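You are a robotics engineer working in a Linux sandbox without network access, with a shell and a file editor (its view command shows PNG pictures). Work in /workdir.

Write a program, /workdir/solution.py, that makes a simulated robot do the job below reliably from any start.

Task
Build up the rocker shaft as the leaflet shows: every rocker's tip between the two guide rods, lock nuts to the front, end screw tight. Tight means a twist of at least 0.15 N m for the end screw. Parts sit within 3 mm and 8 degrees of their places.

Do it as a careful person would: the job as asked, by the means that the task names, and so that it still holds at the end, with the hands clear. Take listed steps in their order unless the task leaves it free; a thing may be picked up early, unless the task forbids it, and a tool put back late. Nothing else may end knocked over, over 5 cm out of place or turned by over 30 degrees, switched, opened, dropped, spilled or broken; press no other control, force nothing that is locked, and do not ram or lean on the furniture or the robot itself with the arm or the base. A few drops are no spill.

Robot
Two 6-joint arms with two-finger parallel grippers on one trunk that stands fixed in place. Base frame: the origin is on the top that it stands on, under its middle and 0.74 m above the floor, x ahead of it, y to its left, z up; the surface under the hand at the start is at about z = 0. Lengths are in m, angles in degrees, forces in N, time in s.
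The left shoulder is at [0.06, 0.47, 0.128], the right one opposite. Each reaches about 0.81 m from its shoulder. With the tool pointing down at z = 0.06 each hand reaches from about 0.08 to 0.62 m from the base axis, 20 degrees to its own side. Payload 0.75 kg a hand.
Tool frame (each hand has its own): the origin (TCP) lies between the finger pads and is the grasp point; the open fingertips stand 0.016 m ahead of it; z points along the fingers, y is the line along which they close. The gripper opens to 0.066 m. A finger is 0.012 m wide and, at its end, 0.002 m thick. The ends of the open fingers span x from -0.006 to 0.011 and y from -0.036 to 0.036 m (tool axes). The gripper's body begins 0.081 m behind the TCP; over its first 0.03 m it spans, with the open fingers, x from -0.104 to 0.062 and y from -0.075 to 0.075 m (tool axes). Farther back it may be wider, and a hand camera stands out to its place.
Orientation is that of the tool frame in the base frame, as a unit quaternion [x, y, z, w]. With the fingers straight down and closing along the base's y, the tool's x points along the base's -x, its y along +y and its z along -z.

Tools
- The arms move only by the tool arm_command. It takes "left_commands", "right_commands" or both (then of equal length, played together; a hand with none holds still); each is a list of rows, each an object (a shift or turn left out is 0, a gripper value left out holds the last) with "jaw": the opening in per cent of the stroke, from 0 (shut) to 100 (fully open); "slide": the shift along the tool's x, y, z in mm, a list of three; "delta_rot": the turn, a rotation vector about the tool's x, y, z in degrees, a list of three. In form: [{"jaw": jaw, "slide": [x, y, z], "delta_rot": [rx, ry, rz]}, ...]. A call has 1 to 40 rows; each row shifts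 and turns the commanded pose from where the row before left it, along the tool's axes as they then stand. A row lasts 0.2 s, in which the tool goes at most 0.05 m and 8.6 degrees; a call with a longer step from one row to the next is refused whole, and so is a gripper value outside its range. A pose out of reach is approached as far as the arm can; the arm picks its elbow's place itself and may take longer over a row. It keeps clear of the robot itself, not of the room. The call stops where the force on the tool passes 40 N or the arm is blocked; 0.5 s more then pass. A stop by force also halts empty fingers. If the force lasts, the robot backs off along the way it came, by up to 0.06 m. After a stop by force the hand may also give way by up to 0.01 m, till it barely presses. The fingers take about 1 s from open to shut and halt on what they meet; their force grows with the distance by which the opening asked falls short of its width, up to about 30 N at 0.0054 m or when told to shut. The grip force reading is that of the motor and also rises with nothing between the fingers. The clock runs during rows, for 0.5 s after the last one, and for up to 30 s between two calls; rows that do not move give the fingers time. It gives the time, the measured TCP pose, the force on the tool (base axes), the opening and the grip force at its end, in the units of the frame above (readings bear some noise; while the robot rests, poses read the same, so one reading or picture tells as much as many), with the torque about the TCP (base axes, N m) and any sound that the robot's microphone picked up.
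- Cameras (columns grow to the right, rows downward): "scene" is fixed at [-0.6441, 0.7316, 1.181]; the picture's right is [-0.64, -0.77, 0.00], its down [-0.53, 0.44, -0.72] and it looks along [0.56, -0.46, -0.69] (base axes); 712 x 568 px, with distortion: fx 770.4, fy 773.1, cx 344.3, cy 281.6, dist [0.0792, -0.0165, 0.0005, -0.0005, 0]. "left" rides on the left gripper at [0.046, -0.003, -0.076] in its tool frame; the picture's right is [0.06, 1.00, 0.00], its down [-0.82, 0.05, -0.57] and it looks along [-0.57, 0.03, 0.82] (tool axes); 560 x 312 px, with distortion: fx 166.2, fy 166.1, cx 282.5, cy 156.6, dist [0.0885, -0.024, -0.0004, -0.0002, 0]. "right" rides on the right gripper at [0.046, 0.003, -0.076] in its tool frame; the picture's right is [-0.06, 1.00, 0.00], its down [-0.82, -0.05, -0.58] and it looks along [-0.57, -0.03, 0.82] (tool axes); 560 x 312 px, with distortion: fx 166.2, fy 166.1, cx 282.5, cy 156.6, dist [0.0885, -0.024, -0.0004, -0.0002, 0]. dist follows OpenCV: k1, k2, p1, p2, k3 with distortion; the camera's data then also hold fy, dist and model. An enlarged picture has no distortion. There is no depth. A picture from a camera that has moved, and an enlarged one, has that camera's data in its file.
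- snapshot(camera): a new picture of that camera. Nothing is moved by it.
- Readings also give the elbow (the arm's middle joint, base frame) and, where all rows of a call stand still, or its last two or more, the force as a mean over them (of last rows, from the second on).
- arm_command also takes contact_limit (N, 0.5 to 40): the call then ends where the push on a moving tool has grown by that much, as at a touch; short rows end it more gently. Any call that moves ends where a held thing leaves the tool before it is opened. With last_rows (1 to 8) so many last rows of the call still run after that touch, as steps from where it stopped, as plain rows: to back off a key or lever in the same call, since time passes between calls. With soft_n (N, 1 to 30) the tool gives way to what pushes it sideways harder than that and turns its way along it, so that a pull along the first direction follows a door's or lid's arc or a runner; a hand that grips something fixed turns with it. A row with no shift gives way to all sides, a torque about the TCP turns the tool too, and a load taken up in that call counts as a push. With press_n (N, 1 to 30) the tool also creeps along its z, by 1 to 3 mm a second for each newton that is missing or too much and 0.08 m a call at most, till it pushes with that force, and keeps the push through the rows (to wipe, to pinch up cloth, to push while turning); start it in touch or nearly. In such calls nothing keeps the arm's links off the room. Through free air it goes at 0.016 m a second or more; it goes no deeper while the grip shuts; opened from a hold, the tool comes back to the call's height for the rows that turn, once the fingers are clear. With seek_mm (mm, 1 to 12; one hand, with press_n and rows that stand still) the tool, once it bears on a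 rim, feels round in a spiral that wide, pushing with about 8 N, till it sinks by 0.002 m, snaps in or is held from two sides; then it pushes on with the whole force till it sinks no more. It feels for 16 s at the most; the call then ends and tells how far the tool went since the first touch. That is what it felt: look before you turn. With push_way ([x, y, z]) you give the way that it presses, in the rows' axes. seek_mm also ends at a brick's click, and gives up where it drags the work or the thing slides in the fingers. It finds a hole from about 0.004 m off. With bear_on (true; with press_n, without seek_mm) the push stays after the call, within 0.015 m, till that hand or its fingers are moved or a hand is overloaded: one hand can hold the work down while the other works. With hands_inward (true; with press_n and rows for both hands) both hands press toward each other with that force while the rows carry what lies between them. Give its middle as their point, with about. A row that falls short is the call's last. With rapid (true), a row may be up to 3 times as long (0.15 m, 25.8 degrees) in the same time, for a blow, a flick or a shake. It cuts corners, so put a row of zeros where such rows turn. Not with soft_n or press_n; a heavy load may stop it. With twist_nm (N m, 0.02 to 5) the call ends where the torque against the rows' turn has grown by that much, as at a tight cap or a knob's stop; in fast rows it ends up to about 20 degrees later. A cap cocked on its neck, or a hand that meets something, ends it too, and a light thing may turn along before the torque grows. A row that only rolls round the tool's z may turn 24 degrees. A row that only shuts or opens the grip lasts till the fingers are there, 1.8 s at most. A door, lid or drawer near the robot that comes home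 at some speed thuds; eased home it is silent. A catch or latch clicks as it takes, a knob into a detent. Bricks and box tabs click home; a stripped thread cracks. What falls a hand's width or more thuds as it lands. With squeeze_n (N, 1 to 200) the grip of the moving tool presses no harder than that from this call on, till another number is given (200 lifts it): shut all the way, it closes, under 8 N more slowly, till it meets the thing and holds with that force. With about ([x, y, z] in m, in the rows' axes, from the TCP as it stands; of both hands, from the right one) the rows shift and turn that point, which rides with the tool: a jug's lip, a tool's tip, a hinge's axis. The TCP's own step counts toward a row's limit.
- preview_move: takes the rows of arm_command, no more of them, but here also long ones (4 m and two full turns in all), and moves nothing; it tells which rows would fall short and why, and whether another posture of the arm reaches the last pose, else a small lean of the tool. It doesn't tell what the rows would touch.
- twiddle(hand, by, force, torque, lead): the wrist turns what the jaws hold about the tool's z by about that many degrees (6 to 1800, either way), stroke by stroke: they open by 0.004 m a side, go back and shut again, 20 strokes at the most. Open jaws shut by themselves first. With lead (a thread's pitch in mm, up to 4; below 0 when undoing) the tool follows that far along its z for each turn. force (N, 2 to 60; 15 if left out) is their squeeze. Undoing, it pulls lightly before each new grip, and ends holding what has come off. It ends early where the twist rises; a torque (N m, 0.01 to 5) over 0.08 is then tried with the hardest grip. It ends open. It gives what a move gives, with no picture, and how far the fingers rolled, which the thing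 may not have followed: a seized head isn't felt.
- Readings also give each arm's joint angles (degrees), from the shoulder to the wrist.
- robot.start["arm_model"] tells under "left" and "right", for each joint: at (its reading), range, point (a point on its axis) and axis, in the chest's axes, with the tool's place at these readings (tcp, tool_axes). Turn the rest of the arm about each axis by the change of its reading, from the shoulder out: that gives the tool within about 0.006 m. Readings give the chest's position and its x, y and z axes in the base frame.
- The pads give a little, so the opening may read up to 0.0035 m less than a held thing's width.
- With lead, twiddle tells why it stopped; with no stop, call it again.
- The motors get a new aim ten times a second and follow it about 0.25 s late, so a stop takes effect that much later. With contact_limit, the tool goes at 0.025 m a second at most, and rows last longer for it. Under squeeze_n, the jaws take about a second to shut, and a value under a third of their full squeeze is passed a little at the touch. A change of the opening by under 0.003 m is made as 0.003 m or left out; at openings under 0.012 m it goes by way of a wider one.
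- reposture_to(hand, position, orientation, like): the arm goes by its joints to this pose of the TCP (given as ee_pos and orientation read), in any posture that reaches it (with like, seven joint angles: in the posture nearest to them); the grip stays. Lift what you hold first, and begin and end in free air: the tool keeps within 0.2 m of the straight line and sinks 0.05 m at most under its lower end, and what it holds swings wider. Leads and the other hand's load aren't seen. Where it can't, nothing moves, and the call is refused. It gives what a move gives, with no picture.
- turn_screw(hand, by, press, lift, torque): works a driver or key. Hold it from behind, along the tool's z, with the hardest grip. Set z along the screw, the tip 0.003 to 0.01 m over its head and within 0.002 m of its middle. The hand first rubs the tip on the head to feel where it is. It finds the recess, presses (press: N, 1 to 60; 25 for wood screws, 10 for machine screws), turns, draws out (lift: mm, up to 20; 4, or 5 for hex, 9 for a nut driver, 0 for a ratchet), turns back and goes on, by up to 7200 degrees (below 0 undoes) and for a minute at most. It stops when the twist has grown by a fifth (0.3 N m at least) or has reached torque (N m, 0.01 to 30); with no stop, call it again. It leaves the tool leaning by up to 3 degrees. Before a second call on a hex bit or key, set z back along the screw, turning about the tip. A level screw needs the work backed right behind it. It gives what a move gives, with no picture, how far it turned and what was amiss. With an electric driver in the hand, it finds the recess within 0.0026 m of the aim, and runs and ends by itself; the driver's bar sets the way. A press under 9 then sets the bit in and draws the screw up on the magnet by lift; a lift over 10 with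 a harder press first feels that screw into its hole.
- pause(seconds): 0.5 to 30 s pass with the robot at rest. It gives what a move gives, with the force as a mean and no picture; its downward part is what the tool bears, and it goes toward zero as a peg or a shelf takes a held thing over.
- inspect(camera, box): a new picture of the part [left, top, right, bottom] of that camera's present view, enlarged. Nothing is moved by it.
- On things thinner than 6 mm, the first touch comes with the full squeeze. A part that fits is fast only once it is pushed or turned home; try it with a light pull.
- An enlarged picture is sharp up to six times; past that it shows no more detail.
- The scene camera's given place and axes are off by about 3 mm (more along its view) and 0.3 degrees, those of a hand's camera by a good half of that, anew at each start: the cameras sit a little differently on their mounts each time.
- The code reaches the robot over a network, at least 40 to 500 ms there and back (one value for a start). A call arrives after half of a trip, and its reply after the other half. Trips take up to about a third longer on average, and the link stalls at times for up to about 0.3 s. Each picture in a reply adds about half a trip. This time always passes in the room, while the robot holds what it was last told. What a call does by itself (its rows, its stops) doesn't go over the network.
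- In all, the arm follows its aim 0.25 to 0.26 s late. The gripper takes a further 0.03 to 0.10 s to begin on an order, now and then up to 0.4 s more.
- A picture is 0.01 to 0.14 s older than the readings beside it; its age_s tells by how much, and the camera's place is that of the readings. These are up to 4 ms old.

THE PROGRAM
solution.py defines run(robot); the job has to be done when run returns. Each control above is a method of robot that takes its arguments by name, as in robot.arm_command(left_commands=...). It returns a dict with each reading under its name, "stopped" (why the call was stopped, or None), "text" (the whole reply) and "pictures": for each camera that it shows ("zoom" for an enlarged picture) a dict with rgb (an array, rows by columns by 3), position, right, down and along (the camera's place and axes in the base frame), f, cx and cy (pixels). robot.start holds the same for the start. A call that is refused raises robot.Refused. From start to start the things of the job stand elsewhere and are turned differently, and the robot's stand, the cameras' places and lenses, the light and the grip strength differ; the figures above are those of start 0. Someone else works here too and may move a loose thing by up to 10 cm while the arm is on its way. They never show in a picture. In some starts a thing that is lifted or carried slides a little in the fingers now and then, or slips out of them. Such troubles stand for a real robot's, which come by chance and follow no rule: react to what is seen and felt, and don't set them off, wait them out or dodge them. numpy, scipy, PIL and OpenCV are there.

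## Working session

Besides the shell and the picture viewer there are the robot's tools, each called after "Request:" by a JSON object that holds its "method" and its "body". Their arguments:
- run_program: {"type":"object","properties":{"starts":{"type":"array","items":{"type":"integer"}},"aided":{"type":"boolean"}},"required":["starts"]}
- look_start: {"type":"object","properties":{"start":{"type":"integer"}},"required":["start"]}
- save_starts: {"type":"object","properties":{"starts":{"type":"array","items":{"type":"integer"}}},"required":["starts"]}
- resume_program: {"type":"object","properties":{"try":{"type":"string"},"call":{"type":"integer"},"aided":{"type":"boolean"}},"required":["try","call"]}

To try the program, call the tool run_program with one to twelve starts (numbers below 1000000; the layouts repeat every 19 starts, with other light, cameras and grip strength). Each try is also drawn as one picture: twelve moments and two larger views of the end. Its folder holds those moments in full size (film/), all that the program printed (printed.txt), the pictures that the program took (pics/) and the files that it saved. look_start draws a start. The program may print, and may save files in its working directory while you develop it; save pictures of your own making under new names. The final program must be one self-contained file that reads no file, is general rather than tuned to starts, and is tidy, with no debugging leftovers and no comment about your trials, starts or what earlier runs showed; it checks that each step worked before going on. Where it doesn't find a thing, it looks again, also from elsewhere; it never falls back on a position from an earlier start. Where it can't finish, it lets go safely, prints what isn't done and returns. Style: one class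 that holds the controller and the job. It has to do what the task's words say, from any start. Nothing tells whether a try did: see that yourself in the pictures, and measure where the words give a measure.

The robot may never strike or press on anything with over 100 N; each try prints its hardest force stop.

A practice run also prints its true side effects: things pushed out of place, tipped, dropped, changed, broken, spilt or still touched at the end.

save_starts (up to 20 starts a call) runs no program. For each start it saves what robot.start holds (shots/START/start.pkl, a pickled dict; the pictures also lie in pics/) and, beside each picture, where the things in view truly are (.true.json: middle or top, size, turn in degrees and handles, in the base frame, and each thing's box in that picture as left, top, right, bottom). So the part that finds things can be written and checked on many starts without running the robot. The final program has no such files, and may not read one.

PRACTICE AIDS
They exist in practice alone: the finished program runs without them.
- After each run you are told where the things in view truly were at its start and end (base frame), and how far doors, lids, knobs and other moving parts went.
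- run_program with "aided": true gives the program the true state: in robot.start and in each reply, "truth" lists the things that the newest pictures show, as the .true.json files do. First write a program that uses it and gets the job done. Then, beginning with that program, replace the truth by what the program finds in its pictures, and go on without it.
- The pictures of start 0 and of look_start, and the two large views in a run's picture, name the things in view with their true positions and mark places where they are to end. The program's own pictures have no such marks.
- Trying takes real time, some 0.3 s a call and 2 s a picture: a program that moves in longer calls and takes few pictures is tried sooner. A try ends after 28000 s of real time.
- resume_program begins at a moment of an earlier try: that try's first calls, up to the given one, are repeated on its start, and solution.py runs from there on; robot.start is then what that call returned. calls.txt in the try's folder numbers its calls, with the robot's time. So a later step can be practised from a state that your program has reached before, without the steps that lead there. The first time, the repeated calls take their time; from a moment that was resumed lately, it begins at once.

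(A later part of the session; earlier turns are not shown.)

```bash
cd /workdir; cat dev/src/e_hand.py
```

```text
    # Planning.

    @staticmethod
    def grips(part, leans):
        """The tool's poses in the part's frame, the best first; away is the way out of a grip."""
        options = []
        for (point, heading, width, cost, *side_lean), lean in product(GRIPS[part.kind], leans):
            R, slant = leaning(heading, lean, *side_lean), np.sin(np.radians(lean))
            point = np.r_[point[:2], max(point[2], 2.6 + 4.5 * abs(slant))]
            options.append(Record(p=point - R @ (FINGERTIP - [3 * slant, 0, 0]), R=R, point=point, width=width,
                                  away=-R[:, 2] if part.kind == 'key' else UP,
                                  cost=cost + (abs(lean) - 30) ** 2 / 100 + 2 * (lean < 0)))
        return sorted(options, key=lambda grip: grip.cost)

    def grip_on(self, part):
        """The grip on a held part as it truly is."""
        return Record(p=-part.p @ part.R, R=part.R.T, width=self.opening(part.hand),
                      away=-part.R[2] if part.kind == 'key' else UP)

    def posture(self, hand, grip, p, R, spare=1.5):
        """Joint readings for this grip on a part in the given pose, or None."""
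        return self.reach(hand, p + R @ grip.p, R @ grip.R, spare)

    @staticmethod
    def strain(q):
        """A cost that grows as the wrist twists, the arm stretches and joints near their limits."""
        margins = np.minimum(q - JOINT_MIN, JOINT_MAX - q)
        return (q[3] / 45) ** 2 + (q[5] / 120) ** 2 + 3 * np.sum(np.maximum(1 - margins / [5, 10, 35, 10, 20, 15], 0) ** 2)

    def access(self, hand, grip, part, p, R, slack=0.):
        """The widest opening with which the hand can come to a part in this pose and lift it, or None."""
        shifts = [R @ grip.away * way for way in (0, 20, HOVER)] + [(20 if part.mounted else HOVER) * UP]
        postures = [self.posture(hand, grip, p + shift, R, 1.5 - slack) for shift in shifts]
        if any(q is None for q in postures):
            return None
        for opening in np.minimum(grip.width + np.array([20, 13]), STROKE):
            if all(self.clearance(hand, q, opening, [part]) > -slack for q in postures[:3]):
                return opening
        return None

    def plans(self, part, p, R, leans):
        """The ways in which a hand can take a part in this pose, the best first."""
        plans = []
        for hand, grip in product(SIDE, self.grips(part, leans)):
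            q = self.posture(hand, grip, p, R)
            if q is not None:
                plans.append(Record(part=part, hand=hand, grip=grip,
                                    cost=grip.cost + self.strain(q) + 2 * (SIDE[hand] * p[1] < 0)))
        for plan in sorted(plans, key=lambda plan: plan.cost):
            plan.opening = self.access(plan.hand, plan.grip, part, p, R)
            if plan.opening:
                yield plan

    def on_shaft(self, z):
        return self.jig.p + z * UP

    def next_height(self):
        if ORDER[len(self.stack)] == 'cap':
            return CAP_SEAT
        return SEAT + sum(part.form.height for part in self.stack)

    def lift_aim(self, lift, z, back=0.):
        """The lifting hand's aim with its fingertips' upper corners at that height."""
        R = self.jig.R @ leaning(lift.skew - 90 * lift.side, np.interp(z, (SEAT, LIFT_TOP), lift.leans))
        corner = self.on_shaft(z) + self.jig.R[:, 1] * lift.under - R[:, 2] * [1, 1, 0] * back / np.hypot(*R[:2, 2])
        return aim_at(corner - R @ TIP_CORNER, R, TIP_CORNER, CENTRED)

    def plan_lift(self, hand, kind):
        """How this hand can carry a part down the shaft on its fingertips, or None.

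        From the free side the fingers fork round the shaft or reach under a rocker's tail.
        From between the rods they can only reach under a rocker's tip.
        """
        side = SIDE[hand] * np.sign(self.jig.R[1, 1])
        if kind not in ROCKERS and side < 0:
            return None
        under, opening = (0, 21) if kind not in ROCKERS else (20, 4) if side > 0 else (-31, 4)
        lifts = []
        for gap, skew, leans in product((18, 45), (0, 8, -8), product((44, 50, 56), (50, 56, 62))):
            lift = Record(hand=hand, side=side, under=under, opening=opening, skew=skew, leans=leans,
                          bottom=min(self.next_height() + gap, LIFT_TOP))
            places = [(LIFT_TOP, LIFT_BACK), *product(np.linspace(LIFT_TOP, lift.bottom, 7), [0]), (lift.bottom, LIFT_BACK)]
            postures = [self.reach_aim(hand, self.lift_aim(lift, *place), 1.5) for place in places]
            if all(q is not None for q in postures) and np.abs(np.diff(postures, axis=0)).max() < 35:
                lifts.append((gap / 3 + abs(skew) / 4 + max(map(self.strain, postures)), lift, postures))
        return next((lift for _, lift, postures in sorted(lifts, key=lambda option: option[0])
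                     if all(self.clearance(hand, q, opening + 3 * (not under)) > -0.5 for q in postures[::-1])), None)

    def can_thread(self, hand):
        """A part that would fall far down the shaft needs the other hand to carry it down."""
        return self.next_height() > THREADED - SHORT_FALL or self.lifts[OTHER[hand]] is not None

    def seat_on_shaft(self, hand, grip, part):
        """The turn, and the lowest height, at which this grip can bring a part onto the shaft."""
        if not self.can_thread(hand) or not 12 < np.degrees(np.arcsin(grip.R[2, 0])) < 46:
            return None
        if part.kind in ROUND:
            turns = [turn(2, -SIDE[hand] * (90 + swing) - yaw_of(grip.R)) for swing in (0, 15, -15, 30, 45, 60)]
        else:
            turns = [self.jig.R @ turn(2, -90)]
        for R in turns:
            if self.posture(hand, grip, self.on_shaft(SHAFT_TOP + HOVER), R) is not None:
                for z in np.maximum(THREADED + np.array([0, 5, 10]), self.next_height()):
                    q = self.posture(hand, grip, self.on_shaft(z), R)
                    if q is not None and self.clearance(hand, q, grip.width + 8, [part, *self.stack[-1:]]) > 0:
                        return Record(R=R, z=z)
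        return None

    def direct_plan(self, part, p, R):
        """A plan that takes a part from this pose straight onto the shaft, or None."""
        return next((plan for plan in self.plans(part, p, R, THREADING_LEANS)
                     if self.seat_on_shaft(plan.hand, plan.grip, part)), None)

    def free_places(self, hand, grip, part):
        """Places where this grip can put a part down, those handy for threading first."""
        spots = np.array(list(product(range(120, 480, 25), range(-350, 351, 25), [8.])))
        room = self.distance(spots, [body for body in self.bodies if body is not part])
        handy = self.jig.p * [0, 1, 0] + [290, SIDE[hand] * (170 if self.can_thread(hand) else -130), 0]
        yaws = range(0, 360, 45) if part.kind in ROUND else yaw_of(self.jig.R) - 90 + np.array([0, 25, -25, 50, -50, 80, -80])
        places = []
        for p, yaw in product(spots[room > part.form.solids[0].size + 22] * [1, 1, 0], yaws):
            q = self.posture(hand, grip, p, turn(2, yaw), 4)
            if q is not None:
                places.append(Record(p=p, R=turn(2, yaw), cost=self.strain(q) + np.linalg.norm(p - handy) / 60))
        for place in sorted(places, key=lambda place: place.cost)[:60]:
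            place.opening = self.access(hand, grip, part, place.p, place.R)
            if place.opening:
                yield place

    def staging_place(self, hand, grip, part):
        """A free place where this grip can put a part down so that a better one can take it up."""
        for place in self.free_places(hand, grip, part):
            plan = self.direct_plan(part, place.p, place.R)
            if plan and plan.cost < 8:
                return place
        return None

    def choose(self, kind):
        """The best plan for any loose part of this kind."""
        direct = [self.direct_plan(part, part.p, part.R) for part in self.loose(kind)]
        if any(direct):
            return min(filter(None, direct), key=lambda plan: plan.cost)
        plans = [plan for part in self.loose(kind) for plan in islice(self.plans(part, part.p, part.R, ALL_LEANS), 4)]
        for plan in sorted(plans, key=lambda plan: plan.cost):
            if self.staging_place(plan.hand, plan.grip, plan.part):
                return plan
        raise self.Failed(f'no {kind} was found that a hand can take')

    # Handling.

    @staticmethod
    def aim_for(part, p, R, point=np.zeros(3), weights=SQUARELY):
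        """The aim that gives the held part this pose; point is the part's point that matters."""
        return aim_at(p - R @ part.R.T @ part.p, R @ part.R.T, part.p + part.R @ point, weights)

    def reach_aim(self, hand, aim, spare=0.):
        return self.reach(hand, aim.p, aim.R, spare)

    def sees(self, view, body, landmarks=()):
        return any(found is body for found in self.track(view, [body, *landmarks])[0])

    def close_up(self, hand, part):
        p, R = self.pose(part)
        return self.look_at(hand, p + R[:, 2] * part.form.height / 2, 30 + part.form.height / 3)

    def see_held(self, part, landmarks=()):
        """Measures how a part sits in the fingers."""
        if not self.sees(self.close_up(part.hand, part), part, landmarks):
            raise self.Failed(f'the {part.kind} is not where the hand took it')

    def pick(self, plan):
        """Takes a part up, after looking whether it is still there and the hand still has room."""
        hand, grip, part = plan.hand, plan.grip, plan.part
        support = [] if part.kind in ORDER else self.stack[-2:] if part.mounted else [self.the('block')]

        def aim(way):
            return aim_at(part.p + part.R @ (grip.p + way * grip.away), part.R @ grip.R)

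        def look():
            if not (self.knows(part) and self.sees(self.close_up(hand, part), part, support)):
                if not part.mounted:
                    self.lose(support[0] if support else part)
                raise self.Failed(f'the {part.kind} is no longer where it was')

        self.take_turn(hand)
        self.travel(hand, self.reach_aim(hand, aim(HOVER)), plan.opening)
        if not part.mounted:
            self.update(self.look_at(hand, part.p, 75))
        look()
        if (self.access(hand, grip, part, part.p, part.R, 1) or 0) < plan.opening or self.misfit(hand, aim(HOVER)) > 20:
            raise self.Failed(f'the {part.kind} needs another grip')
        self.slide(hand, aim(14))
        look()
        self.settle(hand, aim(14), 1.5)
        self.slide(hand, aim(1), 6)
        self.settle(hand, aim(0), 1.2, 3, False)
        self.set_jaws(hand, 0, squeeze_n=200)
        if abs(self.opening(hand) - grip.width) > 5:
            self.set_jaws(hand, plan.opening)
            self.slide(hand, aim(HOVER))
            raise self.Failed(f'the fingers did not catch the {part.kind}')
        p, R = self.tool(hand)
        rise, part.mounted = 20 if part.mounted else HOVER, False
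        part.hand, part.p, part.R = hand, (part.p - p) @ R, R.T @ part.R
        part.p[1] -= (part.p + part.R @ grip.point)[1]
        self.doubt(part, IN_HAND)
        self.shift(hand, rise * UP, 5 if support else 10)
        self.see_held(part)

    def let_go(self, part, opening):
        hand = part.hand
        part.p, part.R = self.pose(part)
        part.hand = None
        self.set_jaws(hand, opening)

    def put_down(self, part):
        """Stands a held part on the table, where a good grip can take it up again if there is such a place."""
        hand, grip = part.hand, self.grip_on(part)
        place = self.staging_place(hand, grip, part) or next(self.free_places(hand, grip, part), None)
        if place is None:
            raise self.Failed(f'there is no free place for the {part.kind}')

        def aim(height):
            return self.aim_for(part, place.p + height * UP, place.R)

        self.travel(hand, self.reach_aim(hand, aim(HOVER)))
        self.track(self.close_up(hand, part), [part])
        self.slide(hand, aim(8))
        self.settle(hand, aim(6), 2)
        self.slide(hand, aim(-1.5), 4, False)
        self.let_go(part, place.opening)
        part.p, part.R = part.p * [1, 1, 0], turn(2, yaw_of(part.R))
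        self.doubt(part, [3, 3] + ON_TABLE[2:])
        self.shift(hand, HOVER * UP)
        self.update(self.look_at(hand, part.p, 60))

    def align(self, part, R, height, tolerance):
        """Brings the held part to that height over the shaft, going by what the hand's camera shows."""
        for _ in range(4):
            self.see_held(part, [self.jig])
            aim = self.aim_for(part, self.on_shaft(SHAFT_TOP + height), R, weights=CENTRED)
            if self.misfit(part.hand, aim) < tolerance:
                return
            self.settle(part.hand, aim, 0.8 * tolerance, 3)

    def thread(self, part, seat):
        """Slides the held part onto the shaft as far as the hand can go."""
        hand = part.hand

        def aim(z):
            return self.aim_for(part, self.on_shaft(z), seat.R)

        def height():
            return self.pose(part)[0][2]

        self.travel(hand, self.reach_aim(hand, aim(SHAFT_TOP + 22)))
        self.align(part, seat.R, 22, 4)
        self.slide(hand, aim(SHAFT_TOP + 6))
        self.align(part, seat.R, 6, 0.9)
        for _ in range(3):
            if height() > SHAFT_TOP - 2.5:
                self.nudge(hand, aim(SHAFT_TOP - 6), False)
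        if height() > SHAFT_TOP - 2.5:
            raise self.Failed(f'the {part.kind} did not go onto the shaft')
        self.set_jaws(hand, 0, squeeze_n=LIGHT_GRIP)
        for _ in range(7):
            if height() > seat.z + 2.5:
                self.nudge(hand, aim(max(height() - 9, seat.z)), False)
        if height() > seat.z + 5:
            raise self.Failed(f'the {part.kind} stuck on the shaft')

    def reach_under(self, lift):
        """Brings the lifting hand's fingertips in under the part that the other hand holds."""
        hand = lift.hand
        self.travel(hand, self.reach_aim(hand, self.lift_aim(lift, LIFT_TOP, LIFT_BACK)), lift.opening)
        for back, tolerance in ((14, 1.2), (0, 1.5)):
            self.sight_jig(lift, LIFT_TOP + 15)
            self.slide(hand, self.lift_aim(lift, LIFT_TOP, back), 6)
            self.settle(hand, self.lift_aim(lift, LIFT_TOP, back), tolerance, 3)

    def sight_jig(self, lift, z):
        self.track(self.look_at(lift.hand, self.on_shaft(z), 50), [self.jig])

    def carry_down(self, lift):
        """Lowers the lifting hand along the shaft and draws it out from under its load."""
        hand = lift.hand
        stops = np.linspace(LIFT_TOP, lift.bottom, int((LIFT_TOP - lift.bottom) / 55) + 2)
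        for high, low in zip(stops, stops[1:]):
            if high < LIFT_TOP:
                self.sight_jig(lift, high)
            way = [self.reach_aim(hand, self.lift_aim(lift, z), -0.8) for z in np.linspace(high, low, 7)[1:]]
            if any(q is None for q in way) or not self.glide(hand, way, 12, False):
                break
        self.slide(hand, self.lift_aim(lift, self.tool(hand)[0][2] + (self.tool(hand)[1] @ TIP_CORNER)[2], LIFT_BACK), 6)

    def mount(self, kind):
        """Puts the next part onto the shaft, by way of the table if the first grip won't do for that."""
        self.lifts = {hand: self.plan_lift(hand, kind) for hand in SIDE}
        for _ in range(3):
            if not any(map(self.held, SIDE)):
                self.search()
                self.pick(self.choose(kind))
            part = next(filter(None, map(self.held, SIDE)))
            hand = part.hand
            seat = self.seat_on_shaft(hand, self.grip_on(part), part)
            if seat:
                break
            self.put_down(part)
        else:
            raise self.Failed(f'no grip on the {kind} reaches the shaft')
        lift = self.next_height() <= THREADED - SHORT_FALL and self.lifts[OTHER[hand]]
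        self.thread(part, seat)
        if lift:
            self.reach_under(lift)
        self.let_go(part, self.opening(hand) + 9)
        part.mounted, part.p, part.R = True, self.on_shaft(self.next_height()), seat.R
        self.stack.append(part)
        self.shift(hand, (SHAFT_TOP + 45 - self.tool(hand)[0][2]) * UP)
        if lift:
            self.carry_down(lift)
        self.witness = lift.hand if lift else hand

    def check_seat(self):
        """Looks whether the last part has slid down to its seat, from elsewhere if need be."""
        part, hand = self.stack[-1], self.witness
        seat, R = part.p[2], part.R
        for heading in (None, 0, 25, -25):
            if heading is not None:
                hand = OTHER[hand]
                axes = leaning(heading - SIDE[hand] * 90, 50)
                self.take_turn(hand)
                self.travel(hand, self.reach(hand, self.on_shaft(seat + 35) - axes @ (FINGERTIP + 75 * UP), axes), STROKE)
            part.p, part.R = self.on_shaft(seat), R
            self.doubt(part, [0.2, 0.2, 2, 0.2, 0.2, 3])
            view = self.look_at(hand, part.p + part.form.height * UP, 50)
            seated = self.sees(view, part, [self.jig]) and abs(part.p[2] - seat) < 3
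            part.p = self.on_shaft(seat)
            if seated:
                part.state = self.jig.state
                return
        raise self.Failed(f'the {part.kind} is not on its seat')
```

```bash
cd /workdir; cat dev/src/f_screw.py dev/src/g_job.py
```

```text
    # The end screw and its key.

    def insert(self, thing, seat, R, depth):
        """Lowers the held screw or key so deep into the hole in the seat's top.

        Both are dark, so their ends are measured from higher up, where they stand clear. The
        last millimetre is felt: the end rests lightly on the rim and is nudged till it sinks.
        """
        hand, end = thing.hand, min(solid.low[2] for solid in thing.form.solids) * UP
        landmarks = [seat] + [part for part in self.stack[-3:] if part is not seat]

        def mouth():
            return seat.p + seat.form.height * UP

        def tip():
            p, axes = self.pose(thing)
            return p + axes @ end

        def aim(height, aside=0.):
            return self.aim_for(thing, mouth() + height * UP + aside - end, R, end, CENTRED)

        self.take_turn(hand)
        self.travel(hand, self.reach_aim(hand, aim(16)))
        if seat.kind == 'block' and not self.sees(self.look_at(hand, mouth(), 70), seat):
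            self.lose(seat)
            raise self.Failed('the block is no longer where it was')
        for _ in range(4):
            self.see_held(thing, landmarks)
            self.track(self.look_at(hand, mouth() + 8 * UP, 20), [thing] + landmarks)
            self.nudge(hand, aim(7))
            self.settle(hand, aim(3), 1.3, 4)
            self.track(self.look_at(hand, mouth(), 20), landmarks)
            self.nudge(hand, aim(-1.5), False)
            aside = np.zeros(3)
            for count in range(10):
                if tip()[2] < mouth()[2] - 3.2:
                    break
                if count == 2:
                    self.track(self.look_at(hand, mouth(), 20), landmarks)
                    self.touches(thing, tip(), seat, mouth()[2] - 0.3)
                aside = np.clip(0.5 * aside + 0.3 * (mouth() - tip()) * [1, 1, 0], -2.5, 2.5)
                self.nudge(hand, aim(-4, aside), False)
            self.see_held(thing, landmarks)
            if tip()[2] < mouth()[2] - 2.5 and np.linalg.norm((tip() - mouth())[:2]) < 3:
                break
            self.shift(hand, (mouth()[2] + 16 - tip()[2]) * UP, 4)
        else:
            raise self.Failed(f'the {thing.kind} did not go into its hole')
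        if depth > 7:
            self.set_jaws(hand, 0, squeeze_n=LIGHT_GRIP)
        for height in np.linspace(-4, -depth, int(depth / 8) + 2)[1:]:
            self.nudge(hand, aim(height), False)

    def turns(self, hand, grip, low, high, yaws=range(-180, 180, 3), spare=1.5):
        """Those of the yaws in which this grip can lower a thing from high to low, the best first."""
        options = []
        for yaw in yaws:
            postures = [self.posture(hand, grip, p, turn(2, yaw), spare) for p in (low, high)]
            if all(q is not None for q in postures):
                options.append((self.strain(postures[1]), yaw))
        return [yaw for _, yaw in sorted(options)]

    def handiest(self, thing, leans, turns):
        """The plan to take a thing up that leaves the hand a good choice of turns where it has to go."""
        plans = [plan for lean in leans for plan in islice(self.plans(thing, thing.p, thing.R, [lean]), 3)]
        choices = [(min(len(turns(plan.hand, plan.grip)), 16), plan) for plan in plans]
        return self.first(plan for count, plan in sorted(choices, key=lambda choice: choice[1].cost - choice[0]) if count)

    def set_screw(self):
        """Takes the screw from the block and stands it in the shaft's end."""
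        low, high = self.on_shaft(SCREW_DROPPED), self.on_shaft(CAP_TOP + SCREW_LENGTH + 16)
        if not any(map(self.held, SIDE)):
            self.search()
            screw = self.needed('screw')
            self.pick(self.handiest(screw, (22, 28, 34, 40), lambda hand, grip: self.turns(hand, grip, low, high)))
        screw = self.the('screw')
        hand = screw.hand
        self.insert(screw, self.stack[-1], turn(2, self.first(self.turns(hand, self.grip_on(screw), low, high))), 10)
        self.let_go(screw, 26)
        screw.mounted, screw.p, screw.R = True, low, np.eye(3)
        self.shift(hand, 12 * UP - 20 * self.tool(hand)[1][:, 2])

    def needed(self, kind):
        if not self.the(kind):
            raise self.Failed(f'the {kind} was not found')
        return self.the(kind)

    def first(self, options):
        for option in options:
            return option
        raise self.Failed('no grip reaches both places')

    def upright(self, point, depth):
        """The free hand that stands most upright over a point, and its axes, with the point so deep between the tips."""
        options = []
        for hand, lean, swing in product(SIDE, range(0, 34, 2), range(-60, 45, 10)):
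            R = leaning(SIDE[hand] * (90 + swing), -lean)
            postures = [self.reach(hand, point + rise * UP - R[:, 2] * (FINGERTIP[2] - depth), R, 1.5) for rise in (-6, 30)]
            if all(q is not None for q in postures) and not self.held(hand):
                options.append((lean ** 2 / 60 + self.strain(postures[0]), hand, R @ turn(2, SIDE[hand] * postures[0][5])))
        return self.first(sorted(options, key=lambda option: option[0]))[1:]

    @staticmethod
    def aim_along(point, R, depth):
        """The aim that has the point on the last joint's axis, so deep between the fingertips."""
        inside = (FINGERTIP[2] - depth) * UP
        return aim_at(point - R @ inside, R, inside, CENTRED * [1, 1, 2.5, 1, 1, 0.5])

    def over_screw(self, screw):
        """Brings the hand that will twirl the screw over it; gives that hand and its axes."""
        hand, R = self.upright(screw.p + SCREW_HEAD * UP, 4)
        R = R @ turn(2, -STROKE_ANGLE / 2)
        self.take_turn(hand)
        self.travel(hand, self.reach_aim(hand, self.aim_along(screw.p + (SCREW_HEAD + 16) * UP, R, 4)), 28)
        self.gauge_screw(screw, hand)
        return hand, R

    def gauge_screw(self, screw, hand):
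        """Measures how high the screw stands, and turns its model to the corners of its socket."""
        screw.p = self.on_shaft(screw.p[2])
        self.doubt(screw, [0.2, 0.2, 1.5, 0.1, 0.1, 0.1])
        if not self.sees(self.look_at(hand, screw.p, 26), screw, self.stack[-3:]):
            raise self.Failed('the screw is not in the shaft')
        view = self.look_at(hand, screw.p + SCREW_HEAD * UP, 10)
        self.track(view, [screw, self.stack[-1]])
        rings = [level(circle(radius, corners=96), SCREW_HEAD - 0.4) + screw.p for radius in np.linspace(2.7, 3.5, 6)]
        shades = sample(view.smooth, self.project(view, np.array(rings))).sum((0, 2))
        screw.R = turn(2, -np.degrees(np.angle(-np.fft.fft(shades)[6])) / 6)

    def twirl(self, screw, hand, R, angles):
        """Turns the screw's head between the fingertips by each angle, and then looks at it."""
        aim = self.aim_along(screw.p + SCREW_HEAD * UP, R, 4)
        self.slide(hand, aim, 5)
        self.settle(hand, aim, 1)
        for angle in angles:
            self.set_jaws(hand, 0, squeeze_n=10)
            whole = self.opening(hand) > 8 and self.roll(hand, angle)
            self.set_jaws(hand, 21)
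            if not whole:
                break
            screw.p = screw.p - angle / 360 * SCREW_PITCH * UP
            self.roll(hand, -angle)
        self.set_jaws(hand, 28)
        self.shift(hand, 16 * UP, 5)
        self.glide(hand, [self.reach_aim(hand, self.aim_along(screw.p + (SCREW_HEAD + 16) * UP, R, 4), -0.8)])
        self.gauge_screw(screw, hand)

    def run_screw_down(self):
        """Turns the screw in with the fingers till its head is nearly on the cap."""
        screw = self.the('screw')
        hand, R = self.over_screw(screw)
        for _ in range(8):
            before = screw.p[2]
            strokes = min(int((before - CAP_TOP - 1.2) / SCREW_PITCH * 360 / STROKE_ANGLE), 4)
            if strokes < 1:
                return
            self.twirl(screw, hand, R, [STROKE_ANGLE] * strokes)
            if before - 0.2 * strokes < screw.p[2] < CAP_TOP + 3:
                return
        raise self.Failed('the screw does not run down')

    def key_turns(self, hand, grip, **options):
        top = self.the('screw').p + SCREW_HEAD * UP
        return self.turns(hand, grip, top - 5 * UP, top + 16 * UP, **options)

    def line_up_socket(self, hand, grip):
        """Backs the screw off till its socket stands so that this grip can bring the key into it."""
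        screw = self.the('screw')
        for _ in range(8):
            yaws = np.array(self.key_turns(hand, grip))
            middle = np.degrees(np.angle(np.exp(1j * np.radians(yaws)).sum()))
            if abs(wrap(6 * (yaw_of(screw.R) - middle))) / 6 < 1.5 * len(yaws) - 8:
                return
            twirling, R = self.over_screw(screw)
            self.twirl(screw, twirling, R, [(yaw_of(screw.R) - middle) % 60 - 60])

    def set_key(self):
        """Takes the key from the block and stands it in the screw's socket."""
        screw = self.the('screw')
        if not any(map(self.held, SIDE)):
            self.search()
            key = self.needed('key')
            plan = self.handiest(key, (-35, -40, -45), self.key_turns)
            self.line_up_socket(plan.hand, plan.grip)
            self.pick(plan)
        key = self.the('key')
        hand, grip = key.hand, self.grip_on(key)
        if not self.key_turns(hand, grip, yaws=yaw_of(screw.R) + np.arange(0, 360, 60), spare=0.5):
            self.line_up_socket(hand, grip)
        yaw = self.first(self.key_turns(hand, grip, yaws=yaw_of(screw.R) + np.arange(0, 360, 60), spare=0.5))
        self.insert(key, screw, turn(2, yaw), 6)
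        self.let_go(key, 36)
        key.mounted = True
        self.shift(hand, 25 * UP - 20 * self.tool(hand)[1][:, 2], 6)

    def find_standing_key(self, key, hand):
        """Measures the key where it stands in the screw."""
        view, yaw, scores = self.close_up(hand, key), yaw_of(key.R), {}
        key.p = self.on_shaft(key.p[2])
        for more in range(-36, 37, 6):
            key.R = turn(2, yaw + more)
            edges = self.edges(view, key)
            scores[more] = self.match(view, edges, 6 / edges.pixel)[0]
        key.R = turn(2, yaw + max(scores, key=scores.get))
        self.doubt(key, [0.4, 0.4, 1.5, 2.5, 2.5, 6])
        if not self.sees(view, key, self.stack[-2:]):
            raise self.Failed('the key is not in the screw')

    def across(self, key, hand, R, height):
        """The aim with the fingers on both sides of the key's handle and the most room to turn it."""
        y = np.cross(R[:, 2], key.R[:, 0])
        aims = [self.aim_along(key.p + key.R @ HANDLE + height * UP, np.c_[np.cross(side, R[:, 2]), side, R[:, 2]], 7)
                for side in (y / np.linalg.norm(y), -y / np.linalg.norm(y))]
        postures = [self.reach_aim(hand, aim, -0.8) for aim in aims]
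        return self.first(aim for _, aim in sorted(((-SIDE[hand] * q[5], aim) for q, aim in zip(postures, aims)
                                                    if q is not None), key=lambda option: option[0]))

    def twist(self, hand):
        """The torque against a clockwise turn of the last joint, with that joint's friction."""
        return -np.dot(self.reply[hand + '_torque'], self.read_pose(hand)[1][:, 2])

    def tighten(self):
        """Turns the key by its handle, which lies loosely between the fingers, till the twist has risen."""
        key = self.the('key')
        hand, R = self.upright(key.p + key.R @ HANDLE, 7)
        self.take_turn(hand)
        for _ in range(6):
            self.travel(hand, self.reach_aim(hand, self.across(key, hand, R, 30), -0.8), 44)
            self.find_standing_key(key, hand)
            self.travel(hand, self.reach_aim(hand, self.across(key, hand, R, 25), -0.8))
            aim = self.across(key, hand, R, 0)
            self.slide(hand, aim, 5)
            self.settle(hand, aim, 1)
            self.set_jaws(hand, 22, squeeze_n=200)
            start = self.joints(hand)[5]
            while SIDE[hand] * self.joints(hand)[5] > -155 and self.roll(hand, 12) and self.twist(hand) < TIGHT:
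                pass
            tight = self.twist(hand) >= TIGHT
            key.R = turn(2, -max(abs(self.joints(hand)[5] - start) - 20, 0)) @ key.R
            self.set_jaws(hand, 44)
            self.shift(hand, 30 * UP)
            self.find_standing_key(key, hand)
            if tight:
                return
        raise self.Failed('the screw did not come tight')

    def home_turns(self, hand, grip):
        """The yaws in which this grip can put the key back into the block as it stood."""
        bottom = self.the('block').p + KEY_IN_BLOCK
        yaws = yaw_of(self.key_home) + np.array([0, 180, 10, -10, 190, 170, 20, -20, 200, 160])
        return [yaw for yaw in yaws if self.turns(hand, grip, bottom, bottom + 46 * UP, [yaw], 3)
                and self.clearance(hand, self.posture(hand, grip, bottom, turn(2, yaw)), 36, [self.the('key')]) > 0]

    def put_key_back(self):
        key = self.the('key')
        self.search()
        block = self.needed('block')
        if not key.hand:
            self.pick(self.first(plan for plan in self.plans(key, key.p, key.R, range(0, -56, -5))
                                 if len(self.home_turns(plan.hand, plan.grip)) > 2))
        hand = key.hand
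        self.insert(key, block, turn(2, self.first(self.home_turns(hand, self.grip_on(key)))), 30)
        self.let_go(key, 36)
        key.p, key.R = block.p + KEY_IN_BLOCK, turn(2, yaw_of(key.R))
        self.doubt(key, [1, 1, 1, 2, 2, 5])
        self.shift(hand, -HOVER * self.tool(hand)[1][:, 2], 6)
        if not self.sees(self.close_up(hand, key), key, [block]):
            raise self.Failed('the key is not in the block')

    # The job.

    def get_bearings(self):
        """Finds the furnishings and the jig, with each hand in turn, and then the parts."""
        self.find_leaflet()
        for hand in SIDE:
            self.take_turn(hand)
            self.find_jig(hand)
        self.search()

    def recover(self):
        """After a mishap: notes what has left the fingers and lifts what they still hold clear."""
        for hand in SIDE:
            thing = self.held(hand)
            if thing is None:
                continue
            self.set_jaws(hand, 0, squeeze_n=200)
            if self.opening(hand) < 3:
                self.lose(thing)
                continue
            self.doubt(thing, IN_HAND)
            p = self.pose(thing)[0]
            if np.linalg.norm((p - self.jig.p)[:2]) < 15 and p[2] < SHAFT_TOP + HOVER:
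                self.shift(hand, (SHAFT_TOP + HOVER - p[2]) * UP, 5)

    def persist(self, step, *arguments):
        """Does a step of the job, setting out anew after a mishap."""
        for tries_left in range(ATTEMPTS)[::-1]:
            try:
                return step(*arguments)
            except (self.Failed, self.robot.Refused) as mishap:
                if not tries_left:
                    raise
                print('Trying again:', mishap)
                self.recover()

    def clear_hands(self):
        """Sets down what a hand still holds and takes both hands away from the work."""
        for hand in SIDE:
            thing = self.held(hand)
            if thing:
                self.put_key_back() if thing.kind == 'key' else self.put_down(thing)
            self.park(hand)

    def build(self):
        steps = [('finding the jig and the parts', self.get_bearings)]
        for number, kind in enumerate(ORDER, 1):
            steps += [(f'part {number} ({kind})', self.mount, kind), (f'the check of part {number}', self.check_seat)]
        steps += [('the end screw', self.set_screw), ('running the screw down', self.run_screw_down),
                  ('setting the key', self.set_key), ('tightening', self.tighten),
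                  ('putting the key back', self.put_key_back)]
        try:
            while steps:
                self.persist(*steps[0][1:])
                steps.pop(0)
            print('The rocker shaft is built up and its end screw is tight.')
        except (self.Failed, self.robot.Refused) as mishap:
            print(f'Stopped: {mishap}. Not done: {", ".join(name for name, *_ in steps)}.')
        try:
            self.persist(self.clear_hands)
        except (self.Failed, self.robot.Refused) as mishap:
            print(f'The hands are not clear: {mishap}.')


def run(robot):
    ShaftBuilder(robot).build()
```

```bash
cd /workdir/dev; cat hook.py; cat mk.sh; cat off.py; cat show.py; cat sum.sh; cat mock.py; cat tr.py; cat res.py; cat e15.py
```

```text
# ---- debug build only ----
import pickle, sys, time, traceback, zlib, base64
np.set_printoptions(suppress=True, linewidth=220, precision=2)


class Counter:
    def __init__(s, robot):
        s._robot = robot; s.start = robot.start; s.Refused = robot.Refused; s.n = 0; s.truth = robot.start.get('truth'); s.calls = []; s.moves = []; s.zooms = 0
    def __getattr__(s, name):
        def call(**kw):
            r = getattr(s._robot, name)(**kw); s.n += 1; s.zooms += name == 'inspect'
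            s.calls.append((s.n, name, kw, {k: v for k, v in r.items() if k not in ('pictures', 'truth')}))
            if r.get('truth'): s.truth = r['truth']
            extra = [l for l in r['text'].split('\n') if l.strip() and not l.startswith(('left_', 'right_', 'chest', 'time_s', 'left joints', 'right joints'))]
            if name not in ('inspect', 'snapshot') and (r.get('stopped') or extra) and s.loud: print(f'   [{s.n} {name}]', r.get('stopped') or '', ' | '.join(extra)[:400])
            return r
        return call
    loud = True


class Debug(ShaftBuilder):
    def __init__(s, robot):
        super().__init__(Counter(robot)); s.shots = []; s.views = []; s.states = {}
    def log(s, *a):
        print(f"[{s.robot.n} t={s.reply['time_s']:.0f} v{len(s.views)}]", *a)
    def dump(s):
        d = {k: v for k, v in s.__dict__.items() if k not in ('robot', 'shots', 'views', 'states')}
        d['reply'] = {k: v for k, v in s.reply.items() if k not in ('pictures', 'truth')}
        class P(pickle.Pickler):
            def persistent_id(_, o):
                for k, f in SHAPES.items():
                    if o is f: return k
                if isinstance(o, np.ndarray) and o.ndim == 3 and o.dtype == np.uint8: return 'rgb'
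        import io; f = io.BytesIO(); P(f).dump(d); return zlib.compress(f.getvalue())
    def load(s, blob):
        import io
        class U(pickle.Unpickler):
            def persistent_load(_, k): return np.zeros((312, 560, 3), np.uint8) if k == 'rgb' else SHAPES[k]
        s.__dict__.update(U(io.BytesIO(zlib.decompress(blob))).load())
    def mark(s, tag=''):
        s.states[s.robot.n] = s.dump(); s.log('MARK', tag)
    def new_view(s, hand, picture):
        f = sys._getframe(1); names = []
        while f and len(names) < 2:
            if f.f_code.co_name not in ('photograph', 'look_at', 'new_view'): names.append(f.f_code.co_name)
            f = f.f_back
        blob = s.dump(); name = 'states%d.bin' % (len(s.shots) // 100)
        with open(name, 'ab') as f: at = f.tell(); f.write(blob)
        s.shots.append(dict(n=s.robot.n, hand=hand, blob=(name, at, len(blob)), where='<'.join(names), truth=s.robot.truth,
                            picture={**picture, 'rgb': None}, zoom=s.robot.zooms - 1))
        v = super().new_view(hand, picture); s.views.append(None); return v
    def stat(s, hand):
        r = s.reply; return f"F={r[hand + '_ft_force']} T={r[hand + '_torque']} w={r[hand + '_gripper_width'] * 1000:.1f} g={r[hand + '_gripper_force']}"
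    def err(s, hand, aim): return s.pose_error(hand, aim) / aim.weights
    def settle(s, hand, aim, *a, **k):
        n, e0 = s.robot.n, s.err(hand, aim); super().settle(hand, aim, *a, **k)
        if s.verbose and s.robot.n > n: s.log(' settle', e0, '->', s.err(hand, aim), s.robot.n - n, 'moves')
    def slide(s, hand, aim, *a, **k):
        super().slide(hand, aim, *a, **k)
        if s.verbose: s.log(' slide', aim.p, 'err', s.err(hand, aim), s.stat(hand))
    def set_jaws(s, hand, opening, **k):
        super().set_jaws(hand, opening, **k)
        if s.verbose: s.log(' jaws', opening, s.stat(hand))
    def track(s, view, bodies=None):
        found, gone = super().track(view, bodies)
        if s.verbose and bodies:
            for x in bodies:
                if x.kind != 'jig' and not (x.mounted and x.state is s.jig.state):
                    p, R = s.pose(x)
                    s.log(' track', x.kind, 'GONE' if any(x is g for g in gone) else 'ok' if any(x is g for g in found) else 'unseen', 'p', p, 'axis', np.degrees(R[:2, 2]), 'yaw %.1f' % yaw_of(R), 'agree %.2f' % s.agreement(view, x), 'inhand' * (x.hand is not None), x.p if x.hand else '', 'jig', s.jig.p[:2])
        return found, gone
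    def pick(s, plan):
        part = plan.part
        s.log('PICK', part.kind, part.p[:2], 'yaw %.0f' % yaw_of(part.R), plan.hand, 'cost %.1f' % plan.cost, plan.opening, 'lean %.0f head %.0f' % (np.degrees(np.arcsin(plan.grip.R[2, 0])), yaw_of(plan.grip.R)), s.posture(plan.hand, plan.grip, part.p, part.R))
        return super().pick(plan)
    def persist(s, step, *a):
        s.mark(step.__name__ + ' ' + ' '.join(map(str, a))); return super().persist(step, *a)
    def recover(s):
        s.log('MISHAP', sys.exc_info()[1], [f.name for f in traceback.extract_tb(sys.exc_info()[2])][1:]); return super().recover()
    def lose(s, body):
        s.log('LOSE', body.kind, s.pose(body)[0]); return super().lose(body)
    def keep(s, body, *a):
        s.log('NEW', body.kind, body.p[:2], round(yaw_of(body.R))); return super().keep(body, *a)
    def reach_under(s, lift):
        s.log('LIFT', lift); return super().reach_under(lift)
    def match(s, *a, **k):
        r = super().match(*a, **k); s.score = r[0]; return r
    def roll(s, hand, angle):
        ok = super().roll(hand, angle)
        if abs(angle) == 12: s.log(' roll J6 %.1f twist %.2f w %.1f' % (s.joints(hand)[5], s.twist(hand), s.opening(hand)))
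        return ok
    def gauge_screw(s, screw, hand):
        super().gauge_screw(screw, hand); s.log('GAUGE z %.2f yaw %.1f' % (screw.p[2], yaw_of(screw.R) % 60), s.true('end screw'))
    def put_down(s, part):
        s.log('PUT DOWN'); return super().put_down(part)
    def glide(s, hand, way, *a, **k):
        q0 = s.joints(hand); ok = super().glide(hand, way, *a, **k); q = s.joints(hand)
        s.robot.moves.append((hand, s.arms[hand].command, q, way[-1], (way[-2] if len(way) > 1 else q0), ok, any(x.hand == hand for x in s.bodies), sys._getframe(1).f_code.co_name)); return ok
    def nudge(s, hand, aim, learn=True):
        super().nudge(hand, aim, learn)
        if s.verbose and sys._getframe(1).f_code.co_name != 'settle': s.log(' nudge z %.1f' % (aim.p + aim.R @ aim.point)[2], 'err', s.err(hand, aim), s.stat(hand))
    verbose = True
    def scene(s, name, point, half=60):
        if 'scam' not in s.__dict__: s.scam = {k: v for k, v in (s.robot.start.get('pictures', {}).get('scene') or s.robot.snapshot(camera='scene')['pictures']['scene']).items() if k != 'rgb'}
        c = s.scam; v = np.array([c['right'], c['down'], c['along']]) @ (np.array(point) / 1000 - c['position'])
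        u = v[:2] / v[2] * c['f'] + [c['cx'], c['cy']]
        p = s.robot.inspect(camera='scene', box=[int(x) for x in (u[0] - half, u[1] - half * .8, u[0] + half, u[1] + half * .8)])['pictures']['zoom']
        cv2.imwrite(name + '.png', p['rgb'][:, :, ::-1])
    def true(s, *names):
        return [(t['name'][-5:], (np.array(t['centre']) * 1000).tolist(), t['yaw'], t['tilt']) for t in s.robot.truth or [] if t['name'] in names]
    def save(s):
        s.states[s.robot.n] = s.dump()
        pickle.dump(dict(shots=s.shots, states=s.states, calls=s.robot.calls, moves=s.robot.moves, start={k: v for k, v in s.robot.start.items() if k != 'pictures'}), open('rec.pkl', 'wb'))


def run(robot):
    if 'RESUME' in globals():
        b = Debug.__new__(Debug); b.robot = Counter(robot); b.shots = []; b.views = []; b.states = {}
        b.load(base64.b85decode(RESUME[1])); b.robot.n = RESUME[0]; b.__dict__.pop('verbose', 0)
    else:
        b = Debug(robot)
    try:
        main(b)
    except Exception:
        traceback.print_exc(file=sys.stdout)
    b.save()
    print('\n' * 1500)
#!/bin/bash
# mk.sh EXPERIMENT.py -> debug build ; mk.sh (no arg) -> final build
cd /workdir
if [ -z "$1" ]; then cat dev/src/*.py > solution.py; else cat dev/src/*.py dev/hook.py "$@" > solution.py; fi
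python3 -c "import ast;ast.parse(open('solution.py').read())" && echo built
# offline helpers
import sys,glob,pickle,json,time
import numpy as np,cv2
np.set_printoptions(suppress=True,linewidth=200,precision=2)
src=''.join(open(f).read() for f in sorted(glob.glob('/workdir/dev/src/*.py')))
exec(compile(src,'sol','exec'))
TRUTH=json.load(open('/workdir/dev/truth.json'))
KIND={'thrust collar':'collar','exhaust rocker':'exhaust','intake rocker':'intake','shaft pedestal':'pedestal','spacer sleeve':'sleeve','shaft end cap':'cap','end screw':'screw'}
def true_parts(ts):
    out=[]
    for t in ts:
        k=KIND.get(t['name'])
        if k in(None,'screw'): continue
        off={'exhaust':(6,-1),'intake':(6,-1),'pedestal':(0,6)}.get(k,(0,0));c=np.array(t['centre'])*1000-turn(2,t['yaw'])@[*off,0];c[2]=0
        out.append((k,c,t['yaw']))
    return out
def builder(i):
    return ShaftBuilder(Record(start=pickle.load(open(f'/workdir/shots/{i}/start.pkl','rb'))))
def oldview(b,run,name,hand):
    d=pickle.load(open(f'/workdir/runs/{run}/{name}.pkl','rb'));p=d['cam'];p['rgb']=cv2.imread(f'/workdir/runs/{run}/{name}.png')[:,:,::-1]
    if 'dist' in p:
        K=np.array([[p['f'],0,p['cx']],[0,p['fy'],p['cy']],[0,0,1]]);K2=K.copy();K2[1,1]=p['f'];p['rgb']=cv2.undistort(p['rgb'].copy(),K,p['dist'],None,K2)
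    b.reply=d['r'];v=b.new_view(hand,p);v.name=name;return v
def overlay(b,v,bodies=None,k=1,text=''):
    im=cv2.resize(v.rgb[:,:,::-1].astype(np.uint8),None,fx=k,fy=k,interpolation=cv2.INTER_CUBIC)
    for body in (b.bodies if bodies is None else bodies):
        e=b.edges(v,body,True)
        for u in e.pixels: cv2.circle(im,tuple(np.round(((u+.5)*k-.5)*16).astype(int)),10,(0,255,0),-1,cv2.LINE_AA,4)
    cv2.putText(im,getattr(v,'name','')+' '+text,(3,14),0,0.5,(0,255,255));return im
def sheet(ims,cols,out='/workdir/v/a.png',scale=1):
    ims=list(ims)
    while len(ims)%cols: ims.append(ims[0]*0)
    im=np.vstack([np.hstack(ims[k:k+cols]) for k in range(0,len(ims),cols)])
    cv2.imwrite(out,im if scale==1 else cv2.resize(im,None,fx=scale,fy=scale,interpolation=cv2.INTER_AREA))
exec(compile(open('/workdir/dev/hook.py').read(),'hook','exec'))
class Rec:
    def __init__(s,run):
        d=glob.glob(f'/workdir/runs/{run}*') ; assert len(d)==1,d
        s.dir=d[0];s.__dict__.update(pickle.load(open(s.dir+'/rec.pkl','rb')))
        s.files=sorted(glob.glob(s.dir+'/pics/*_zoom.png'),key=lambda f:int(f.split('/')[-1].split('_')[0]))
    def blob(s,k):
        sh=s.shots[k]
        if 'state' in sh: return sh['state']
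        name,at,n=sh['blob'];f=open(s.dir+'/'+name,'rb');f.seek(at);return f.read(n)
    def at(s,blob):
        b=Debug.__new__(Debug);b.robot=Record(n=0,truth=None);b.shots=[];b.views=[];b.states={};b.load(blob);return b
    def view(s,k,b=None):
        sh=s.shots[k]
        if b is None: b=s.at(s.blob(k))
        else: b.reply=s.at(s.blob(k)).reply
        p=dict(sh['picture']);p['rgb']=cv2.imdecode(p['rgb'],1) if p['rgb'] is not None else cv2.imread(s.files[sh['zoom']])[:,:,::-1]
        v=ShaftBuilder.new_view(b,sh['hand'],p);v.name=f"{k}:{sh['n']} {sh['where']}";return b,v
    def after(s,k):
        """view k with the state as it was at the next picture"""
        b,v=s.view(k)
        b2=s.at(s.blob(k+1) if k+1<len(s.shots) else s.states[max(s.states)]);b2.reply=b.reply
        return b2,v
# show.py RUN cols scale mode(raw|pre|post) idx...
from off import *
r=Rec(sys.argv[1]);cols=int(sys.argv[2]);sc=float(sys.argv[3]);mode=sys.argv[4]
idx=[]
for a in sys.argv[5:]:
    idx+=list(range(*map(int,a.split(':')))) if ':' in a else [int(a)]
ims=[]
for k in idx or range(len(r.shots)):
    if k>=len(r.shots): break
    b,v=(r.after if mode=='post' else r.view)(k)
    ims.append(overlay(b,v,[] if mode=='raw' else None,max(sc,1)))
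sheet(ims,cols,scale=min(sc,1))
#!/bin/bash
# sum.sh RUN [starts] : the mishaps of a run
r=$1; shift
for d in /workdir/runs/${r}_start*; do s=${d##*start}; if [ -n "$1" ] && [[ ! " $* " =~ " $s " ]]; then continue; fi
echo "=== $s"; grep -E "MISHAP|LOSE|Stopped|Traceback|Error|arm_command\]|reposture_to\]|built up|not clear|PUT DOWN" $d/printed.txt | sed -e "s/approached as far as the arm can//; s/'//g; s/Not done: \([^,]*\),.*/ND \1/" | cut -c1-170 | awk '{k=$0; gsub(/[0-9.-]+/,"",k); if (seen[k]++<2) print}' ; done
# kinematic dry run of the whole job with perfect sight: mock.py LAYOUTS...
from t25 import *
import off,copy
off.SAG[:]=0;off.PLAY[:]=0;off.PLAY_BY_LOAD[:]=0
class Refused(Exception): pass
class Rob:
    Refused=Refused
    def __init__(s,start):
        s.start=start;s.r={k:v for k,v in start.items() if k!='pictures'};s.t=0;s.n=0;s.pics=0;s.cmd={};s.rolls=0
    def out(s):
        s.n+=1;s.t+=0.8;s.r['time_s']=s.t;return {**s.r,'stopped':None,'text':''}
    def put(s,hand,p,R):
        s.cmd[hand]=p,R;q=inverse(hand,p,R)
        if q is None or q[0]>77.5 or abs(q[5])>175 or q[4]>126: print('   !!reach',hand,q)
        s.r[hand+'_ee_pos']=p/1000;s.r[hand+'_orientation']=Rotation.from_matrix(R).as_quat();s.r[hand+'_joint angles']=np.insert(q,2,0)
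    def reposture_to(s,hand,position,orientation,like):
        s.put(hand,np.array(position)*1000,Rotation.from_quat(orientation).as_matrix());return s.out()
    def arm_command(s,squeeze_n=None,**kw):
        (k,rows),=kw.items();hand=k.split('_')[0]
        for row in rows:
            s.t+=0.2
            if 'jaw' in row:
                s.t+=0.8;w=row['jaw']*.66
                if w==0: w=s.b.width
                s.r[hand+'_gripper_width']=w/1000;continue
            assert np.linalg.norm(row['slide'])<=50 and (np.linalg.norm(row['delta_rot'])<=8.6 or np.linalg.norm(row['delta_rot'][:2])<.1),row
            p,R=s.cmd[hand];s.put(hand,p+R@row['slide'],R@from_rotvec(np.array(row['delta_rot'])))
        return s.out()
class Mock(ShaftBuilder):
    width=13
    def get_bearings(s):
        for hand in SIDE:
            s.take_turn(hand);s.travel(hand,s.pose_above(hand,s.jig.p+420*UP))
        s.survey(220)
    def photograph(s,hand,box): s.robot.pics+=1;s.robot.t+=.4;return None
    def track(s,view,bodies=None): return list(bodies or []),[]
    def update(s,view): pass
    def pick(s,plan): s.width=plan.grip.width;super().pick(plan)
    def gauge_screw(s,screw,hand):
        screw.R=turn(2,(CAP_TOP-screw.p[2])/1.25*-360+s.phase);s.width=13
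    def find_standing_key(s,key,hand): pass
    def twist(s,hand): s.robot.rolls+=1;return 0.14 if s.robot.rolls<s.nroll else 0.7
    def recover(s):
        print('   MISHAP',s.step,sys.exc_info()[1],[f.name for f in traceback.extract_tb(sys.exc_info()[2])][1:]);super().recover()
    def persist(s,step,*a):
        s.step=(step.__name__,a,len(s.stack));t=s.robot.t;c=time.process_time();super().persist(step,*a);s.times.append((step.__name__,s.robot.t-t,time.process_time()-c))
for a in sys.argv[1:]:
    i=int(a);b0=setup(i);rob=Rob(b0.robot.start);b=Mock(rob);rob.b=b;b.times=[]
    rng=np.random.default_rng(i+int(time.time()));b.phase=rng.uniform(0,60);b.nroll=rng.integers(15,45)
    b.bodies,b.jig,b.key_home=b0.bodies,b0.jig,b0.key_home
    for x in b.bodies[2:]: b.doubt(x,ON_TABLE)
    for kind in b.missing():
        while kind in b.missing(): b.keep(b.new_body(kind,(330+60*len(b.missing()),200*b.jig.R[0,0],0),yaw_of(b.jig.R)-90));print('   added',kind)
    print('==',i,flush=True)
    try: b.build()
    except Exception: traceback.print_exc(file=sys.stdout)
    T={}
    for n,t,c in b.times: T[n]=T.get(n,0)+np.array([t,c])
    print('   t %.0f calls %d pics %d'%(rob.t,rob.n,rob.pics),' '.join(f'{n}:{t[0]:.0f}/{t[1]:.0f}' for n,t in T.items()),flush=True)
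# tr.py RUN : when things moved on the table without being held (from the truth of each picture)
from off import *
for name in sys.argv[1:]:
    r=Rec(name);last={}
    print('==',name)
    def key(t): return t['name']
    prev=[]
    seen=[]
    for k,s in enumerate(r.shots):
        for t in s['truth'] or []:
            c=np.array(t['centre'])*1000
            if c[2]>50 and t['name']!='hex key': continue
            if not any(n==t['name'] and np.linalg.norm(c-p)<3 for n,p in seen):
                seen.append((t['name'],c))
                if k>22 and (c[2]<12 or t['name'] in('hex key','end screw','screw block')) and c[2]<60: print('  v',k,'call',s['n'],s['where'],t['name'],c,t['yaw'],t['tilt'])
# res.py RUN CALL -> prints RESUME line to /workdir/dev/resume.txt
from off import *
r=Rec(sys.argv[1]);n=int(sys.argv[2])
blob=r.states[n] if n in r.states else next(r.blob(k) for k,s in enumerate(r.shots) if s['n']==n)
open('/workdir/dev/resume.txt','w').write('\n\nRESUME = (%d, %r)\n'%(n,base64.b85encode(blob).decode()))


def main(b):
    b.build()
```

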